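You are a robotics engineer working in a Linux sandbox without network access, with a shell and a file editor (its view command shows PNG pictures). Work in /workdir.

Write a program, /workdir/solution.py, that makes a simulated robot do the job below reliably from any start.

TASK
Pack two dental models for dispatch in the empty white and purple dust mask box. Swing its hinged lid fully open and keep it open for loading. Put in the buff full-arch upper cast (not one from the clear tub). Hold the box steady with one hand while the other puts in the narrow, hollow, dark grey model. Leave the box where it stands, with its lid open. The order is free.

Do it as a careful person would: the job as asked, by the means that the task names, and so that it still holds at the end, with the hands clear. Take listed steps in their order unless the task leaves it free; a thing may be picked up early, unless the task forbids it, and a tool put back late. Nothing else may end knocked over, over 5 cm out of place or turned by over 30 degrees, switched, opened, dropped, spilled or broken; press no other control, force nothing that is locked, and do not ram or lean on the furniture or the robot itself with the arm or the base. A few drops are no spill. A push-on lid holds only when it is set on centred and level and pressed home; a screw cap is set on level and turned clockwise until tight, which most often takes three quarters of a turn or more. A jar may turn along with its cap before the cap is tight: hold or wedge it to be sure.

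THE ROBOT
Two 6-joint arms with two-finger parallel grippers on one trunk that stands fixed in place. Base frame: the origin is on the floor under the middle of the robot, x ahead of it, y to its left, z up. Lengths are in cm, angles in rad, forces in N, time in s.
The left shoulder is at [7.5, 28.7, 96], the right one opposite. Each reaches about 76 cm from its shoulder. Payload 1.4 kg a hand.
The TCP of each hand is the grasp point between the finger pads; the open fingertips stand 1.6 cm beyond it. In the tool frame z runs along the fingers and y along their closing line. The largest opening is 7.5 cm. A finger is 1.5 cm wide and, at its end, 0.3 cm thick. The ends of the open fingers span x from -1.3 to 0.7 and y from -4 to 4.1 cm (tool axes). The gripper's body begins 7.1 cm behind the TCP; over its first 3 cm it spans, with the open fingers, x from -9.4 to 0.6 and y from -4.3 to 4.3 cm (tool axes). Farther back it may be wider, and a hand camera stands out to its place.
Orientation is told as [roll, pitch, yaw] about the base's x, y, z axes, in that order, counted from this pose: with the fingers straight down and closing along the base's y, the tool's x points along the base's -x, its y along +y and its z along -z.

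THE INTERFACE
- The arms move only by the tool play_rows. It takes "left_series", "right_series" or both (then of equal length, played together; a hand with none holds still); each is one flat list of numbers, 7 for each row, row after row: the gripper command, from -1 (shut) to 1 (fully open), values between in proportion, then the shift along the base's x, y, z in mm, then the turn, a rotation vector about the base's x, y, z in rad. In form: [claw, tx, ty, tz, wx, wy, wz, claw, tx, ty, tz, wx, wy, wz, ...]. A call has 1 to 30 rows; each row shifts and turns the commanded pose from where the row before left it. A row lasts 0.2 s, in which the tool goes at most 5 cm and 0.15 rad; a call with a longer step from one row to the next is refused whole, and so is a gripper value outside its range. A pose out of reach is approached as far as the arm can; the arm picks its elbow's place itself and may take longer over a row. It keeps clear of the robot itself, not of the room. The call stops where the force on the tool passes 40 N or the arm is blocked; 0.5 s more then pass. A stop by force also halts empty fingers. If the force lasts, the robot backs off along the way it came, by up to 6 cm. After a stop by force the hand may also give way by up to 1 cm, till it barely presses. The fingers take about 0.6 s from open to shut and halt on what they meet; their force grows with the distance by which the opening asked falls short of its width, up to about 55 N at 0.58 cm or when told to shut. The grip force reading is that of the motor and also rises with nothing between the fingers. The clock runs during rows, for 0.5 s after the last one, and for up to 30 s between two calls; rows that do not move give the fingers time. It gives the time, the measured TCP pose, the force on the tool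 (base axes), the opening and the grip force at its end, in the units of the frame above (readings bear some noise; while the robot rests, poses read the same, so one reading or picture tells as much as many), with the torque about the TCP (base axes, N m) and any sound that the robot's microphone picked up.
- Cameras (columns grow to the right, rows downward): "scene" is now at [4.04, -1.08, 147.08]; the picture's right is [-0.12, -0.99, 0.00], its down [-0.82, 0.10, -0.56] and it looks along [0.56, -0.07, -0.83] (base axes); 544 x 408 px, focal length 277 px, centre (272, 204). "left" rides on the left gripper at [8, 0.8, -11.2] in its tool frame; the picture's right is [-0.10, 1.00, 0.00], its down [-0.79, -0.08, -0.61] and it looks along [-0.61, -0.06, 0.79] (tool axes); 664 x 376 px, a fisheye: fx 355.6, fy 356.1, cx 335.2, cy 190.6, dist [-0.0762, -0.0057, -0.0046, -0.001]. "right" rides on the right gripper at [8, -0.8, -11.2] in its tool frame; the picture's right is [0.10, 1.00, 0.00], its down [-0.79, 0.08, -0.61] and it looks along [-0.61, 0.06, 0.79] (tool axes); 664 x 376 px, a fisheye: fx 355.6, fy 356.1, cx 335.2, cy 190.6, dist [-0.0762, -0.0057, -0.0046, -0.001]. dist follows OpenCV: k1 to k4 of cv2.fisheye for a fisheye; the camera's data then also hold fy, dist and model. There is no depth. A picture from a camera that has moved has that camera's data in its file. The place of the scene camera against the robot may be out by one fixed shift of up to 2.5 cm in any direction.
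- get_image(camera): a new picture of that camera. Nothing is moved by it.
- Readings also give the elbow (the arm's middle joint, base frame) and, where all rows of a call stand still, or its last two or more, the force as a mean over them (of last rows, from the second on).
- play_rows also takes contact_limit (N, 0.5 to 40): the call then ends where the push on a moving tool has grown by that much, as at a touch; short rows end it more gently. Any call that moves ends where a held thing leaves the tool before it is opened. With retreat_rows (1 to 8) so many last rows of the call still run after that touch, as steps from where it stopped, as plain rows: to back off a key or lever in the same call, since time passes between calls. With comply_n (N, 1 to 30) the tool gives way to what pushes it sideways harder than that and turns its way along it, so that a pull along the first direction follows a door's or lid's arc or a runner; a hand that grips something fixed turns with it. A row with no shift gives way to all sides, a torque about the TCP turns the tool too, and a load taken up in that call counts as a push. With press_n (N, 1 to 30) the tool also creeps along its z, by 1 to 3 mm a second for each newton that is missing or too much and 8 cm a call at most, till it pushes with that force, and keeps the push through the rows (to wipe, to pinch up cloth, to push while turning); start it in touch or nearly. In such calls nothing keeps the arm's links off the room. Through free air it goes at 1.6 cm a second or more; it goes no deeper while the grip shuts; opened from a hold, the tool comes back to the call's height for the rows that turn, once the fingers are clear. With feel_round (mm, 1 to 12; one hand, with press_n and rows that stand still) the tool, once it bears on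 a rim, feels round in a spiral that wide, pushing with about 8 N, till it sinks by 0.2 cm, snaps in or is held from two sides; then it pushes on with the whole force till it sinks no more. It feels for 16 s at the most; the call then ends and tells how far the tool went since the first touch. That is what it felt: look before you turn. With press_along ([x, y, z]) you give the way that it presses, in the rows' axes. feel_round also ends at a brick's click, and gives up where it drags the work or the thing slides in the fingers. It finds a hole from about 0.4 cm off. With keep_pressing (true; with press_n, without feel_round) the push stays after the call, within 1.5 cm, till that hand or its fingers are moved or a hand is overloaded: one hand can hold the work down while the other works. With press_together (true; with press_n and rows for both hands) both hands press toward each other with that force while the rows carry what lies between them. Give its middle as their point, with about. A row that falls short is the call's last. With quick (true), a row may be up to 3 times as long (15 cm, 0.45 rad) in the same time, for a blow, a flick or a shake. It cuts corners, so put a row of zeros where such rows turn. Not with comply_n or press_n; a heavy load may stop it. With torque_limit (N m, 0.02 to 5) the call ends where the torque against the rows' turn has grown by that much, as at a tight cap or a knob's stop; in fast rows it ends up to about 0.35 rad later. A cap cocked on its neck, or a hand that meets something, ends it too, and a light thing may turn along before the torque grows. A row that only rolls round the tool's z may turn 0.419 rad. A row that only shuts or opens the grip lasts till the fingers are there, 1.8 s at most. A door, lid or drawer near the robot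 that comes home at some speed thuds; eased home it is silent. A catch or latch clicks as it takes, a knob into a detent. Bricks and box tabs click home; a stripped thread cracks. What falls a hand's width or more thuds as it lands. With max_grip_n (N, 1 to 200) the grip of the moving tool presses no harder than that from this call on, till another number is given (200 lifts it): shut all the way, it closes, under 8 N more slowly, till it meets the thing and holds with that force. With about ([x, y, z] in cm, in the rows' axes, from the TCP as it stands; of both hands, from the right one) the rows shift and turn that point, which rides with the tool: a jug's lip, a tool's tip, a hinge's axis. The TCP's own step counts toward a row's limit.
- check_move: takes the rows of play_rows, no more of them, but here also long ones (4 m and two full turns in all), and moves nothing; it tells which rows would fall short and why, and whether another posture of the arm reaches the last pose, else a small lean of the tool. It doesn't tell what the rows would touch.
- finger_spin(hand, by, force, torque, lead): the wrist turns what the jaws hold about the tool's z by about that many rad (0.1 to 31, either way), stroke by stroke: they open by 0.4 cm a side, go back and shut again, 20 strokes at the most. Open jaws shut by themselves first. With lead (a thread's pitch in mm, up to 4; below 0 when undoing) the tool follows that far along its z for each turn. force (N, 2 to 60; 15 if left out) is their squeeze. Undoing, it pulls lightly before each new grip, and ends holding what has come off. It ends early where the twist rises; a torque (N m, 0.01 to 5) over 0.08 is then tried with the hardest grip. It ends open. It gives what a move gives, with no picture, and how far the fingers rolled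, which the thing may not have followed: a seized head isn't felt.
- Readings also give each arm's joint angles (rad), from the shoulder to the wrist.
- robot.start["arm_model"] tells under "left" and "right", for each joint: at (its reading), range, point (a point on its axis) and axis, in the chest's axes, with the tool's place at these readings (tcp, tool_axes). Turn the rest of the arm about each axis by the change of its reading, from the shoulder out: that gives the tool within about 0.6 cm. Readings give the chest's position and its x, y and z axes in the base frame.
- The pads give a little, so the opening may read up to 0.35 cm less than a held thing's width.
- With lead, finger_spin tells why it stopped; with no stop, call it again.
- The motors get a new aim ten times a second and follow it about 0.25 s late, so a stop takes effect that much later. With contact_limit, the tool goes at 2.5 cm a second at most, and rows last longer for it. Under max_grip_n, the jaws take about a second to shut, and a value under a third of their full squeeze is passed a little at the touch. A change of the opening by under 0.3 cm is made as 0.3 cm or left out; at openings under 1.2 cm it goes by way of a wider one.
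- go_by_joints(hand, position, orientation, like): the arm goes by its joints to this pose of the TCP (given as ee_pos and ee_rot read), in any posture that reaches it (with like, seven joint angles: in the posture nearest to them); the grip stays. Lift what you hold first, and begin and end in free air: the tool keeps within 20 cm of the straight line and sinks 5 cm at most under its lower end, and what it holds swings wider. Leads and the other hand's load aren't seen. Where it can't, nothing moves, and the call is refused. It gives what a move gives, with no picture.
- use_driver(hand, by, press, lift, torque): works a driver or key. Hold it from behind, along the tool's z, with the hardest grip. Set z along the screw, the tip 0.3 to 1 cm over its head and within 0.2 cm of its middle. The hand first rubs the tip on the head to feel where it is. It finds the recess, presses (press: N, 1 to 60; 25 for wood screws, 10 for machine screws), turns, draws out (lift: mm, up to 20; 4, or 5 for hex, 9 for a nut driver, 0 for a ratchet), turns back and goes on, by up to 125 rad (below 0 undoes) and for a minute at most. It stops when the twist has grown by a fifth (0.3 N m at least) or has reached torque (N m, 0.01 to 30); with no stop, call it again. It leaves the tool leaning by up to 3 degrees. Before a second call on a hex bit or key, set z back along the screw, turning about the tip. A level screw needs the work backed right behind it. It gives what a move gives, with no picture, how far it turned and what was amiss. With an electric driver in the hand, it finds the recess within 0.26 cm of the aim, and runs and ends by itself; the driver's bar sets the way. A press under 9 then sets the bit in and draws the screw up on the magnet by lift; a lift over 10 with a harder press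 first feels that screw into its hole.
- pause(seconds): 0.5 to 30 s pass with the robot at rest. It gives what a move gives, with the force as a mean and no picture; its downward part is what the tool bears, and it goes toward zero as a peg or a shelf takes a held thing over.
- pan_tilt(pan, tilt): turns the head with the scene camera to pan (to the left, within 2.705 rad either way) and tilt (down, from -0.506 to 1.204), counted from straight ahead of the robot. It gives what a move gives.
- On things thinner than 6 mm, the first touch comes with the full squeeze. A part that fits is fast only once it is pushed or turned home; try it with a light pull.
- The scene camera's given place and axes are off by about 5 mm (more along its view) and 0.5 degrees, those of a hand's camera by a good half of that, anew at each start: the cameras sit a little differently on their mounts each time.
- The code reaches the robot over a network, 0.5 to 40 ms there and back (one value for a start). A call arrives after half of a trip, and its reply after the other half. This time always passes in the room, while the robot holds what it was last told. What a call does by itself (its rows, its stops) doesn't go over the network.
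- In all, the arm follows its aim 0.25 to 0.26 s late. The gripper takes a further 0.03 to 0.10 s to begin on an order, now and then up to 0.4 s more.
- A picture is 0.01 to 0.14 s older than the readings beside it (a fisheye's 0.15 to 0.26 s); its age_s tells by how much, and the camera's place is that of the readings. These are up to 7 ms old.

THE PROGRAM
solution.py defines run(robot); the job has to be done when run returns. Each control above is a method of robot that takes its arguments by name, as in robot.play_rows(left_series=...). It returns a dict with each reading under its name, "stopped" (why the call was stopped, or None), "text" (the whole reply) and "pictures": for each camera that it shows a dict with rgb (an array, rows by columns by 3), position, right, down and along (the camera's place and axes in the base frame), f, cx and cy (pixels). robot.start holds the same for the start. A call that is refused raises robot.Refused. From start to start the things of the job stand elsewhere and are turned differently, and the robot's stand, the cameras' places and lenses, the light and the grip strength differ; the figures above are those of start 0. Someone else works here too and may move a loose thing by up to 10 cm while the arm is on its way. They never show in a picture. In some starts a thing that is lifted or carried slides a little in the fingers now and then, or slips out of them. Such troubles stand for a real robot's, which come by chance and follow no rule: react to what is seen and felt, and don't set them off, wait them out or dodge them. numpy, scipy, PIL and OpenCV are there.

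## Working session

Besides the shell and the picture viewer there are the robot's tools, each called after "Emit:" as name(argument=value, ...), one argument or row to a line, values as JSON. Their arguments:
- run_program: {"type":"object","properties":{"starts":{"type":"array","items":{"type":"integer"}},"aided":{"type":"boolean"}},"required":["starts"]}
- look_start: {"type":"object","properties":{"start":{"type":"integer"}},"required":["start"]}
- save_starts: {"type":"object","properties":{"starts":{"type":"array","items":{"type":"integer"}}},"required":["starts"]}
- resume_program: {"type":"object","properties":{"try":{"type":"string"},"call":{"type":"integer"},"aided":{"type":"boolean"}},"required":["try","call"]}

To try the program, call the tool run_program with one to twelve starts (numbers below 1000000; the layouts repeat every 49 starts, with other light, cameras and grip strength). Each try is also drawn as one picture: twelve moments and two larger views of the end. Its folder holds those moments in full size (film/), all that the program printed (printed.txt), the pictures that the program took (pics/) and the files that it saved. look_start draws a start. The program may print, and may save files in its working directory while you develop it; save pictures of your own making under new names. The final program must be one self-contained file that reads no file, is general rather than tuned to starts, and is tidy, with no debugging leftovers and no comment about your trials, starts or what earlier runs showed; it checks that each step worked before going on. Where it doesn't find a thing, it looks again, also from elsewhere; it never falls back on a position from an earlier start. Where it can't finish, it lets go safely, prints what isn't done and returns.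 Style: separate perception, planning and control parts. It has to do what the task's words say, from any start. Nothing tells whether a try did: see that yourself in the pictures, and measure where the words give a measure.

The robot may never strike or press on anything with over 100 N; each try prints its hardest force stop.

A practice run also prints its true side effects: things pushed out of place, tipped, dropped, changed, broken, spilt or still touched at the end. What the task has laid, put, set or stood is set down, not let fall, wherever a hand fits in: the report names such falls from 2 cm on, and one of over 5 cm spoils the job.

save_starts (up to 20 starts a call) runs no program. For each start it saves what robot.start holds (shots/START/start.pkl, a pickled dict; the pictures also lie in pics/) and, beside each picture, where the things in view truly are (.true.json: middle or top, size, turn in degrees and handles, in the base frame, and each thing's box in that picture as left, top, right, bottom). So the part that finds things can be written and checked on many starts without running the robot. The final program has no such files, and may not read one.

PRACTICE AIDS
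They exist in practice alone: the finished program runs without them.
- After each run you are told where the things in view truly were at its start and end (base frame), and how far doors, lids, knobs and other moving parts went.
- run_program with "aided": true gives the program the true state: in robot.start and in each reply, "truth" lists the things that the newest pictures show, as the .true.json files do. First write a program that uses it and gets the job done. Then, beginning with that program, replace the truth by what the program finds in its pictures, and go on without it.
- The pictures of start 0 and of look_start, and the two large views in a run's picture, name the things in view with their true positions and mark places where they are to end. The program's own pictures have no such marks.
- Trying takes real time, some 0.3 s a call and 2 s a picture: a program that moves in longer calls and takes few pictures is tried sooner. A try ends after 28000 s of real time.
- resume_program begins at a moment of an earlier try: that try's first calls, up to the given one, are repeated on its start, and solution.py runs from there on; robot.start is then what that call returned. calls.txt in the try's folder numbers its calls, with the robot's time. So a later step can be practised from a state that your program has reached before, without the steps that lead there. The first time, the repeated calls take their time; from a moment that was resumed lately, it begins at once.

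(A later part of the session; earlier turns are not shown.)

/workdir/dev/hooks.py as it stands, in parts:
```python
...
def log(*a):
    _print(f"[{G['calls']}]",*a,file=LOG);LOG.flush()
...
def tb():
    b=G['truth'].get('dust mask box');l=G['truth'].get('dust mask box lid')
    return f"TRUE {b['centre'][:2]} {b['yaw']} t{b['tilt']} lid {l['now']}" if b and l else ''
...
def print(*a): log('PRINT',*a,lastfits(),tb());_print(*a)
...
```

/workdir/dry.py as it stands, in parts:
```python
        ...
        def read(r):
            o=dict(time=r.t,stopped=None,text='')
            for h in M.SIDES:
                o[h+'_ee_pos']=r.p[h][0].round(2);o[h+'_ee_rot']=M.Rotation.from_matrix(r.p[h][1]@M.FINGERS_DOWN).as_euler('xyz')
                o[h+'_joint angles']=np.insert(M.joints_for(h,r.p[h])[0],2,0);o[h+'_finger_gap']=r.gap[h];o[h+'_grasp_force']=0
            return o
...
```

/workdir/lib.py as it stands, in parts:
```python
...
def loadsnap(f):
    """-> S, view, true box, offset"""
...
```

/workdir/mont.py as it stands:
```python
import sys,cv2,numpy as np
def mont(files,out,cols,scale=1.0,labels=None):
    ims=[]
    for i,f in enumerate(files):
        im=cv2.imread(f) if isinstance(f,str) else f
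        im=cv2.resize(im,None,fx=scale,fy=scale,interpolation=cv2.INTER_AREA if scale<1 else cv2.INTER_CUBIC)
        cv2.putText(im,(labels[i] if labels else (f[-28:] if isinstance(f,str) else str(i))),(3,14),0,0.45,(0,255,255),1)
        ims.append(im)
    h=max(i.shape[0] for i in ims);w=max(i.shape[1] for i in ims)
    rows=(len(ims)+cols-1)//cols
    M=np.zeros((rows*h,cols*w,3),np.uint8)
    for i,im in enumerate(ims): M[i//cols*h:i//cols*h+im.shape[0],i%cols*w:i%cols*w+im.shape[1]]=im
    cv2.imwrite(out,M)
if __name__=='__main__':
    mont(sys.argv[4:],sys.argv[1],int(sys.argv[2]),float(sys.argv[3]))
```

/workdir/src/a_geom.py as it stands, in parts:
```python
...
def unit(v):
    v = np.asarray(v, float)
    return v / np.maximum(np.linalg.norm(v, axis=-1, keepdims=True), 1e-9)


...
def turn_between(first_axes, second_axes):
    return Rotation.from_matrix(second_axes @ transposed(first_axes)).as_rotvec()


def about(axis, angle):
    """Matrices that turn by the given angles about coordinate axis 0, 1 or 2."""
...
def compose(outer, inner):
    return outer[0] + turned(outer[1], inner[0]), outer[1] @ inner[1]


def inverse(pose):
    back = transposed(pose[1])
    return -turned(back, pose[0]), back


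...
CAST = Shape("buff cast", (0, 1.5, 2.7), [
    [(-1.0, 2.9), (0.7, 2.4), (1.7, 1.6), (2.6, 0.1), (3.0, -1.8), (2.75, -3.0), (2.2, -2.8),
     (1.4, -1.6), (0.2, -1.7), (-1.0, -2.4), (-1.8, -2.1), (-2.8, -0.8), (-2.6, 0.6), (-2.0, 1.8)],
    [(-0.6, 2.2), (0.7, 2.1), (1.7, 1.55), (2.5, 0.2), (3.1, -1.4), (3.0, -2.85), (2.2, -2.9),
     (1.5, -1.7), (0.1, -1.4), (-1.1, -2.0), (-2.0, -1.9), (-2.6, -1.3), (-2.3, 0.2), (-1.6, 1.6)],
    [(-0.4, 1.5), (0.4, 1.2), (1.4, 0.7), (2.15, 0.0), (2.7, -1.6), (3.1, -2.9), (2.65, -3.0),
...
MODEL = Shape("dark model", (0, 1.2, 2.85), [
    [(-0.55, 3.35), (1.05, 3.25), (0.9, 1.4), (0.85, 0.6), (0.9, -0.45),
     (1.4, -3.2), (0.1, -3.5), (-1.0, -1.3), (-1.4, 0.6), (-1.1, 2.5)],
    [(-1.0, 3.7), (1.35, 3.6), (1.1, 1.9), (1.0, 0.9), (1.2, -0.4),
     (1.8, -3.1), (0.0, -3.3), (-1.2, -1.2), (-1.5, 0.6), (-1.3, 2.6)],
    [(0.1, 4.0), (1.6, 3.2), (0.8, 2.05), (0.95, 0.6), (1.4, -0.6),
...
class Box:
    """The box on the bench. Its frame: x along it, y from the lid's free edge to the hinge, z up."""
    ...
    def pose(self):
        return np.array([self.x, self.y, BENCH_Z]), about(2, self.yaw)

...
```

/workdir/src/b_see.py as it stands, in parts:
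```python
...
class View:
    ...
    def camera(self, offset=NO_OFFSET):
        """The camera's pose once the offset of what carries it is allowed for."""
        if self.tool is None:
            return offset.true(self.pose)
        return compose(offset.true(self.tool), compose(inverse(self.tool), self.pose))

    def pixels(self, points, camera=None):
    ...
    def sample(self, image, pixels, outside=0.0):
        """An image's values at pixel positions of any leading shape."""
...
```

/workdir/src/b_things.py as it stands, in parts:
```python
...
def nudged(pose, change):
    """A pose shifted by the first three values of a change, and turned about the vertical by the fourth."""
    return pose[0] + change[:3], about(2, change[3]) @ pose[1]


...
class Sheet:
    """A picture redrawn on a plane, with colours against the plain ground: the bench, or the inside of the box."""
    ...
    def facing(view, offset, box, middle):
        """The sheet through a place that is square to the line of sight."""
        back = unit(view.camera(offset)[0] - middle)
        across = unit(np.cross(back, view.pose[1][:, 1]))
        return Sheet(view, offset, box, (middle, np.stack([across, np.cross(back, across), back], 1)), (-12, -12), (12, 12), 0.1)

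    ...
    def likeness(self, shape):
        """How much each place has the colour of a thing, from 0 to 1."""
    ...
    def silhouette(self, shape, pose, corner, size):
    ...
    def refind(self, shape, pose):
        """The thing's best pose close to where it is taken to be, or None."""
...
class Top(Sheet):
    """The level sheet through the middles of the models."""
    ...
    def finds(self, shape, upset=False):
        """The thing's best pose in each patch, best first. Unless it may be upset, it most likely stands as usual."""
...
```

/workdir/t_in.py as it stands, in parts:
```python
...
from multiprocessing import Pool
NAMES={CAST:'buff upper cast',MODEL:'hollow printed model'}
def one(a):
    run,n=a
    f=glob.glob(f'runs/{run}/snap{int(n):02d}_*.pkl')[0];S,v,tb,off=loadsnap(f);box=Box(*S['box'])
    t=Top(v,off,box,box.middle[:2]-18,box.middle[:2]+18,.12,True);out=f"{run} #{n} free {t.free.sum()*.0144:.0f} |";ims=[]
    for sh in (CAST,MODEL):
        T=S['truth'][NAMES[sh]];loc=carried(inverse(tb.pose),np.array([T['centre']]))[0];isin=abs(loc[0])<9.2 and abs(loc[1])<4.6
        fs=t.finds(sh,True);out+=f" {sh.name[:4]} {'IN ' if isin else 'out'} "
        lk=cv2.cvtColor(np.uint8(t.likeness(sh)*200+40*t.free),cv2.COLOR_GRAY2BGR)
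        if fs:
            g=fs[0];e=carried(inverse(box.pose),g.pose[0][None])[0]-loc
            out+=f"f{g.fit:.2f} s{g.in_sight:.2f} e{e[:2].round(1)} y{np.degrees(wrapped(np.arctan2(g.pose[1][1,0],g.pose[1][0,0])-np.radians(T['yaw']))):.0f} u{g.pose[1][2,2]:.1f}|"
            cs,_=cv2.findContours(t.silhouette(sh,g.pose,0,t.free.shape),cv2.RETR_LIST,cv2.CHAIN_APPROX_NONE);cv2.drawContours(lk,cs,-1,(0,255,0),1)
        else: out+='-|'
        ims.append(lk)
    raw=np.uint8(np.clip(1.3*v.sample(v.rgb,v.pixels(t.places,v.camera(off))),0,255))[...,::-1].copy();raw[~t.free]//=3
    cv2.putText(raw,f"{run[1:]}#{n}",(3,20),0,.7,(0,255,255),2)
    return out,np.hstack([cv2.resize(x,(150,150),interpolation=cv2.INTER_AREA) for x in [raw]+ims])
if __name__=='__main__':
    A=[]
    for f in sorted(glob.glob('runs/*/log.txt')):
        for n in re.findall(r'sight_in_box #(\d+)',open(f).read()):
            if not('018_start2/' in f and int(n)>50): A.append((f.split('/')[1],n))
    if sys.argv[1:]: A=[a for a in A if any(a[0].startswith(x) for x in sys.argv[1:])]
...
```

View /workdir/v/b.png

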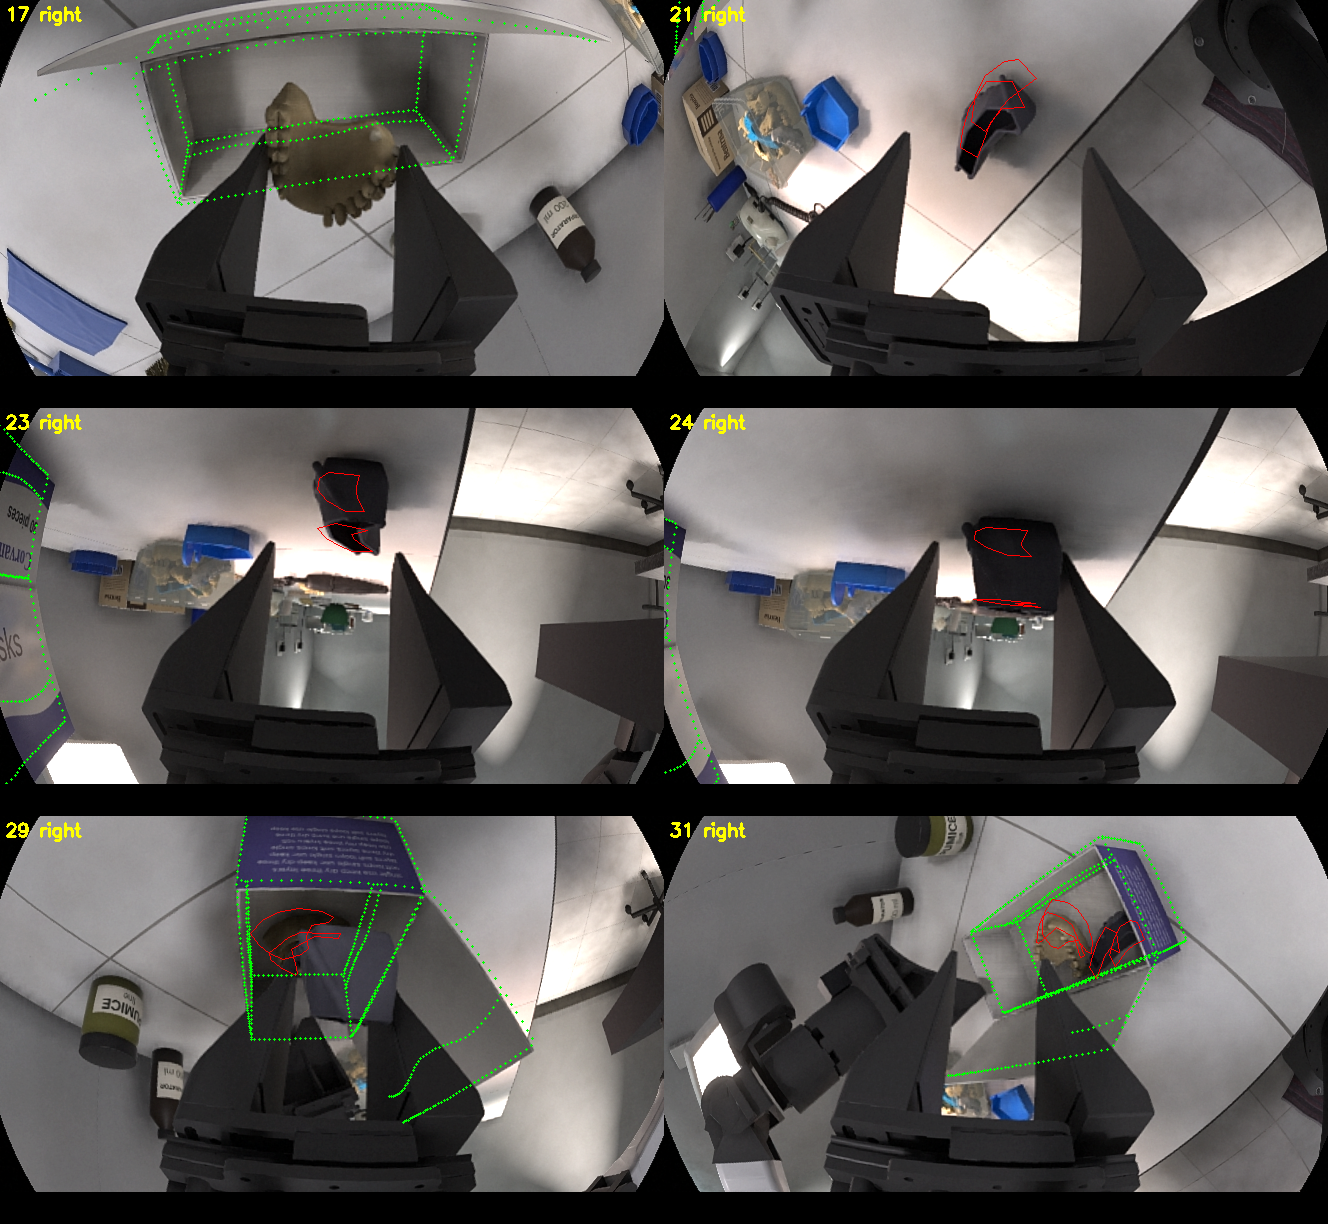

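```bash
cd /workdir && cat > t_re.py <<'EOF'
from lib import *
import re,os
from multiprocessing import Pool
NAMES={CAST:'buff upper cast',MODEL:'hollow printed model'}
def one(a):
    run,n,kind=a
    f=glob.glob(f'runs/{run}/snap{int(n):02d}_*.pkl')[0];S,v,tb,off=loadsnap(f);box=Box(*S['box'])
    tcp=v.tool[0];sh=min(NAMES,key=lambda s:np.linalg.norm(np.array(S['truth'][NAMES[s]]['centre'])-tcp));T=S['truth'][NAMES[sh]]
    g=compose(box.pose,inverse(tb.pose));tp=compose(g,(np.array([*T['centre'][:2],75.3]),about(2,np.radians(T['yaw']))))
    rng=np.random.default_rng(int(n));p0=nudged(tp,rng.normal(size=4)*[.6,.6,0,.1])
    t=Sheet.facing(v,off,box,p0[0]);g=t.refind(sh,p0)
    el=np.degrees(np.arcsin(unit(v.camera(off)[0]-tp[0])[2]))
    err=lambda p:f"{(p[0]-tp[0]).round(1)} y{np.degrees(turn_between(tp[1],p[1])[2]):.0f}"
    out=f"{run} #{n} {sh.name[:4]} el{el:.0f} d{np.linalg.norm(v.camera(off)[0]-tp[0]):.0f} from {err(p0)} -> "+(f"f{g.fit:.2f} s{g.in_sight:.2f} {err(g.pose)}" if g else 'none')
    fs=Top(v,off,box,tp[0][:2]-20,tp[0][:2]+20,.12).finds(sh)
    out+=' | top '+(f"f{fs[0].fit:.2f} {err(fs[0].pose)} u{fs[0].pose[1][2,2]:.1f}" if fs else '-')
    lk=cv2.cvtColor(np.uint8(t.likeness(sh)*200+40*t.free),cv2.COLOR_GRAY2BGR)
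    raw=np.uint8(np.clip(1.3*v.sample(v.rgb,v.pixels(t.places,v.camera(off))),0,255))[...,::-1].copy()
    if g:
        cs,_=cv2.findContours(t.silhouette(sh,g.pose,0,t.free.shape),cv2.RETR_LIST,cv2.CHAIN_APPROX_NONE);cv2.drawContours(lk,cs,-1,(0,255,0),1)
    c=np.s_[50:-50,50:-50];raw=raw[c].copy();cv2.putText(raw,f"{run[1:3]}s{run[9:]}#{n}",(3,14),0,.5,(0,255,255),1)
    return out,np.hstack([raw,lk[c]])
if __name__=='__main__':
    A=[]
    for f in sorted(glob.glob('runs/*/log.txt')):
        for n in re.findall(r'sight_thing #(\d+)',open(f).read()):
            if not('018_start2/' in f and (int(n)>45 or 22<int(n)<35)): A.append((f.split('/')[1],n,0))
    A=[a for a in A if any(a[0].startswith(x) for x in sys.argv[1:])]
    R=Pool(2).map(one,A)
    for o,_ in R: print(re.sub(r'\s+',' ',o))
    ims=[i for _,i in R]
    while len(ims)%5: ims.append(0*ims[0])
    cv2.imwrite('v/a.png',np.vstack([np.hstack(ims[i:i+5]) for i in range(0,len(ims),5)]))
EOF
export OMP_NUM_THREADS=1 OPENBLAS_NUM_THREADS=1; time python t_re.py 018 014
```

```text
014_start1 #10 buff el45 d22 from [-0.7 -0.4 0. ] y2 -> f0.91 s1.00 [ 0.1 -0.1 -0.2] y3 | top f0.89 [ 0. -0.4 0. ] y3 u1.0
014_start1 #11 buff el19 d17 from [0. 0.8 0. ] y-3 -> f0.90 s1.00 [-0.2 0.3 -0. ] y-4 | top f0.87 [-0.4 0.4 0. ] y-3 u1.0
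014_start1 #17 dark el41 d24 from [0.7 0.2 0. ] y-7 -> f0.93 s1.00 [-1.1 0.3 -0.2] y0 | top f0.91 [-1.3 0.3 0. ] y-1 u1.0
014_start1 #18 dark el68 d19 from [-0.3 -0.7 0. ] y-6 -> f0.92 s1.00 [-0.7 0.3 -0.3] y-2 | top f0.92 [-0.7 0.3 0. ] y0 u1.0
014_start22 #11 buff el48 d22 from [0. 0.8 0. ] y-3 -> f0.94 s1.00 [-0.3 -0.4 0.2] y2 | top f0.94 [-0.2 -0.5 0. ] y0 u1.0
014_start22 #12 buff el31 d16 from [-0. 0.6 0. ] y4 -> f0.93 s0.96 [-0.3 -0.6 0. ] y1 | top f0.93 [-0.3 -0.7 0. ] y0 u1.0
014_start22 #14 buff el44 d24 from [ 0.4 -0.6 0. ] y-17 -> f0.90 s0.97 [ 0.1 -0.2 0. ] y-5 | top f0.93 [ 0.1 -0.2 0. ] y2 u1.0
014_start22 #15 buff el23 d16 from [-0.9 -0.6 0. ] y-3 -> f0.93 s1.00 [ 0.1 -0.7 -0.2] y-3 | top f0.91 [ 0. -0.3 0. ] y-1 u1.0
014_start22 #17 buff el46 d22 from [0.7 0.2 0. ] y-7 -> f0.94 s1.00 [ 0. -0.7 -0.2] y2 | top f0.94 [-0.1 -0.6 0. ] y2 u1.0
014_start22 #18 buff el24 d16 from [-0.3 -0.7 0. ] y-6 -> f0.93 s0.99 [-0. -0.4 -0.1] y-1 | top f0.90 [-0.2 0.1 0. ] y-0 u1.0
014_start22 #20 buff el45 d25 from [-0.2 0.7 0. ] y2 -> f0.91 s1.00 [0.1 0. 0.1] y2 | top f0.92 [ 0.2 -0.2 0. ] y1 u1.0
014_start22 #21 buff el26 d16 from [0.2 0.9 0. ] y10 -> f0.86 s0.95 [-0.5 0.4 0.3] y0 | top f0.91 [ 0.1 -0.4 0. ] y0 u1.0
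014_start22 #23 buff el41 d26 from [0.3 0.1 0. ] y-13 -> f0.88 s0.57 [ 0.1 -0.3 -0.1] y-11 | top f0.88 [ 0. -0.2 0. ] y-6 u1.0
014_start22 #24 buff el19 d17 from [0.8 0.2 0. ] y-1 -> f0.91 s1.00 [ 0. -0.1 0. ] y0 | top f0.88 [ 0.1 -0.3 0. ] y-1 u1.0
014_start22 #26 buff el43 d29 from [-1.2 -1.8 0. ] y9 -> f0.92 s0.93 [ 0. -0.3 0.1] y2 | top f0.92 [ 0.2 -0.4 0. ] y3 u1.0
014_start22 #27 buff el22 d16 from [0.8 0.5 0. ] y-6 -> f0.91 s1.00 [ 0.1 -0.2 0. ] y-0 | top f0.90 [-0. -0.2 0. ] y-1 u1.0
014_start22 #29 buff el42 d29 from [-0.2 0. 0. ] y-1 -> f0.84 s0.33 [-0.2 0. 0.4] y-7 | top f0.84 [ 0.2 -0.4 0. ] y-4 u1.0
014_start22 #30 buff el23 d16 from [0.9 0.4 0. ] y-1 -> f0.86 s0.87 [-0.5 0.3 0. ] y1 | top f0.90 [-0.3 0.1 0. ] y1 u1.0
014_start22 #32 buff el38 d27 from [0.5 0.5 0. ] y4 -> f0.90 s0.89 [-0.2 -0.1 0.3] y4 | top f0.90 [ 0. -0.4 0. ] y4 u1.0
014_start22 #33 buff el24 d16 from [ 0.2 -0.3 0. ] y0 -> f0.91 s0.89 [ 0.4 -0.4 -0.2] y2 | top f0.89 [-0.3 -0.1 0. ] y5 u1.0
014_start22 #37 buff el39 d28 from [ 0.5 -0.3 0. ] y4 -> f0.91 s0.81 [ 0.3 -0.3 -0.1] y4 | top f0.90 [ 0.2 -0.3 0. ] y4 u1.0
014_start22 #38 buff el17 d17 from [0.9 0.1 0. ] y5 -> f0.92 s1.00 [ 0.6 -0.1 -0.1] y0 | top f0.87 [-0.3 0.1 0. ] y1 u1.0
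014_start22 #40 buff el46 d23 from [-0.7 -0.6 0. ] y4 -> f0.90 s0.93 [-0.5 0.1 -0.2] y3 | top f0.85 [-0.7 0.1 0. ] y3 u1.0
014_start22 #41 buff el9 d20 from [-0.7 0.2 0. ] y3 -> f0.71 s0.54 [-0.1 -0.1 -0.3] y3 | top f0.67 [-0.1 -0.2 0. ] y163 u1.0
014_start22 #43 buff el48 d23 from [0.1 0.4 0. ] y-5 -> f0.89 s0.92 [-0.9 0.4 -0.1] y6 | top f0.87 [-1.2 0.4 0. ] y4 u1.0
014_start22 #44 buff el9 d20 from [0.9 0.1 0. ] y7 -> f0.74 s0.56 [-0. -0.2 -0.2] y1 | top f0.72 [0.5 0.1 0. ] y163 u1.0
014_start22 #45 buff el11 d19 from [-0.3 -0.4 0. ] y5 -> f0.75 s0.62 [-0.2 -0.7 -0.2] y3 | top f0.67 [-0.9 -1. 0. ] y166 u1.0
014_start3 #11 buff el47 d23 from [0. 0.8 0. ] y-3 -> f0.92 s1.00 [-0.9 0.9 -0.2] y-0 | top f0.91 [-1. 1.1 0. ] y-4 u1.0
014_start3 #12 buff el20 d19 from [-0. 0.6 0. ] y4 -> f0.87 s1.00 [-0.9 -0.1 0.1] y-2 | top f0.90 [ 20.3 -14.6 0. ] y-116 u1.0
014_start3 #18 dark el43 d23 from [-0.3 -0.7 0. ] y-6 -> f0.85 s0.47 [-0.2 0.2 0.2] y-2 | top f0.72 [0.6 0.6 0. ] y161 u1.0
014_start3 #19 dark el74 d21 from [-0.2 0.6 0. ] y-4 -> none | top -
014_start3 #22 dark el44 d23 from [-0.8 -0.7 0. ] y-4 -> f0.94 s1.00 [ 0.2 -0. -0.1] y-2 | top f0.93 [ 0. -0. 0.] y-1 u1.0
014_start3 #23 dark el74 d19 from [0.3 0.1 0. ] y-13 -> f0.93 s1.00 [0.3 0.4 0.4] y-4 | top f0.92 [0.5 0.4 0. ] y0 u1.0
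018_start0 #11 buff el48 d24 from [0. 0.8 0. ] y-3 -> f0.89 s1.00 [ 0.5 -0. -0.3] y6 | top f0.86 [ 0.1 -0.2 0. ] y1 u1.0
018_start0 #12 buff el49 d19 from [-0. 0.6 0. ] y4 -> f0.91 s1.00 [ 0.2 -0.5 -0.2] y0 | top f0.87 [ 0.1 -0.7 0. ] y0 u1.0
018_start0 #19 dark el43 d22 from [-0.2 0.6 0. ] y-4 -> f0.95 s1.00 [-0.3 0.1 -0. ] y-1 | top f0.95 [-0.3 0.1 0. ] y-2 u1.0
018_start0 #20 dark el75 d18 from [-0.2 0.7 0. ] y2 -> f0.85 s1.00 [ 0.1 -0.1 0.3] y-0 | top f0.83 [ 0.2 -0.1 0. ] y-0 u1.0
018_start0 #21 dark el78 d18 from [0.2 0.9 0. ] y10 -> f0.86 s1.00 [ 0.1 -0.4 0.4] y-2 | top f0.83 [ 0.1 -0.7 0. ] y-2 u1.0
018_start2 #16 buff el44 d22 from [-0.4 0.4 0. ] y6 -> f0.92 s1.00 [ 0.2 -0.4 0.2] y4 | top f0.92 [ 0.4 -0.6 0. ] y4 u1.0
018_start2 #17 buff el18 d17 from [0.7 0.2 0. ] y-7 -> f0.88 s1.00 [ 0.5 -0.7 0.3] y6 | top f0.78 [ 1.6 -1. 0. ] y13 u1.0
018_start2 #19 buff el42 d23 from [-0.2 0.6 0. ] y-4 -> f0.90 s1.00 [ 0.2 -0. 0.4] y5 | top f0.93 [ 0.6 -0.5 0. ] y3 u1.0
018_start2 #20 buff el19 d16 from [-0.2 0.7 0. ] y2 -> f0.87 s1.00 [-0.1 -0.2 0.4] y8 | top f0.79 [ 1.2 -0.9 0. ] y12 u1.0
018_start2 #21 buff el18 d16 from [0.2 0.9 0. ] y10 -> f0.85 s1.00 [ 0.1 -0.3 0.4] y12 | top f0.77 [ 1.7 -0.8 0. ] y17 u1.0
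018_start2 #35 buff el47 d23 from [-0.7 0.5 0. ] y4 -> f0.93 s1.00 [ 0.5 -0.3 0.3] y4 | top f0.92 [ 1. -0.5 0. ] y6 u1.0
018_start2 #36 buff el20 d16 from [-0.7 -0.2 0. ] y-1 -> f0.90 s1.00 [ 0.3 -0.5 0.4] y4 | top f0.78 [ 1.3 -0.7 0. ] y16 u1.0
018_start2 #39 buff el48 d23 from [0. 0.2 0. ] y-5 -> f0.93 s1.00 [ 0.1 0.7 -0.1] y-1 | top f0.92 [0.1 0.6 0. ] y-1 u1.0
018_start2 #40 buff el37 d18 from [-0.7 -0.6 0. ] y4 -> f0.90 s1.00 [-0. -0.1 0.1] y-1 | top f0.90 [-0. -0. 0.] y-1 u1.0
018_start22 #12 buff el48 d23 from [-0. 0.6 0. ] y4 -> f0.93 s1.00 [ 0.1 -0.4 0.3] y3 | top f0.94 [ 0.2 -0.6 0. ] y2 u1.0
018_start22 #13 buff el25 d15 from [ 1.1 -1.8 0. ] y0 -> f0.91 s0.95 [ 0.3 -1. -0.2] y3 | top f0.91 [ 0.2 -0.6 0. ] y3 u1.0
018_start22 #20 dark el46 d23 from [-0.2 0.7 0. ] y2 -> f0.94 s1.00 [-0.5 -0.1 0. ] y2 | top f0.94 [-0.5 -0.2 0. ] y1 u1.0
018_start22 #21 dark el73 d20 from [0.2 0.9 0. ] y10 -> f0.91 s1.00 [-0.3 -0.1 0.3] y1 | top f0.93 [-0.2 -0.3 0. ] y-1 u1.0
018_start8 #10 buff el50 d23 from [-0.7 -0.4 0. ] y2 -> f0.94 s1.00 [ 0.4 0.3 -0.1] y2 | top f0.94 [0.3 0.4 0. ] y3 u1.0
018_start8 #11 buff el78 d17 from [0. 0.8 0. ] y-3 -> f0.87 s0.38 [ 0.1 -0.4 -0.4] y-1 | top f0.87 [-0.1 -0.3 0. ] y-4 u1.0
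018_start8 #13 buff el62 d22 from [ 1.1 -1.8 0. ] y0 -> f0.95 s1.00 [ 0.2 -0.2 -0.2] y-1 | top f0.95 [ 0.1 -0.1 0. ] y-2 u1.0
018_start8 #14 buff el58 d19 from [ 0.4 -0.6 0. ] y-17 -> f0.94 s1.00 [ 0.4 -0.7 -0.1] y-1 | top f0.95 [ 0.4 -0.6 0. ] y-1 u1.0
018_start8 #21 dark el48 d23 from [0.2 0.9 0. ] y10 -> f0.86 s1.00 [-0.5 1.8 0.1] y-2 | top f0.87 [-0.4 1.9 0. ] y-3 u1.0
018_start8 #22 dark el21 d19 from [-0.8 -0.7 0. ] y-4 -> f0.87 s1.00 [-0.3 0.4 0.9] y-4 | top f0.85 [0.9 4.1 0. ] y3 u1.0
018_start8 #23 dark el19 d17 from [0.3 0.1 0. ] y-13 -> f0.77 s1.00 [0.2 1.3 0.2] y-10 | top f0.87 [0.4 3.9 0. ] y1 u1.0
real	0m7.459s
user	0m11.367s
sys	0m0.420s
```

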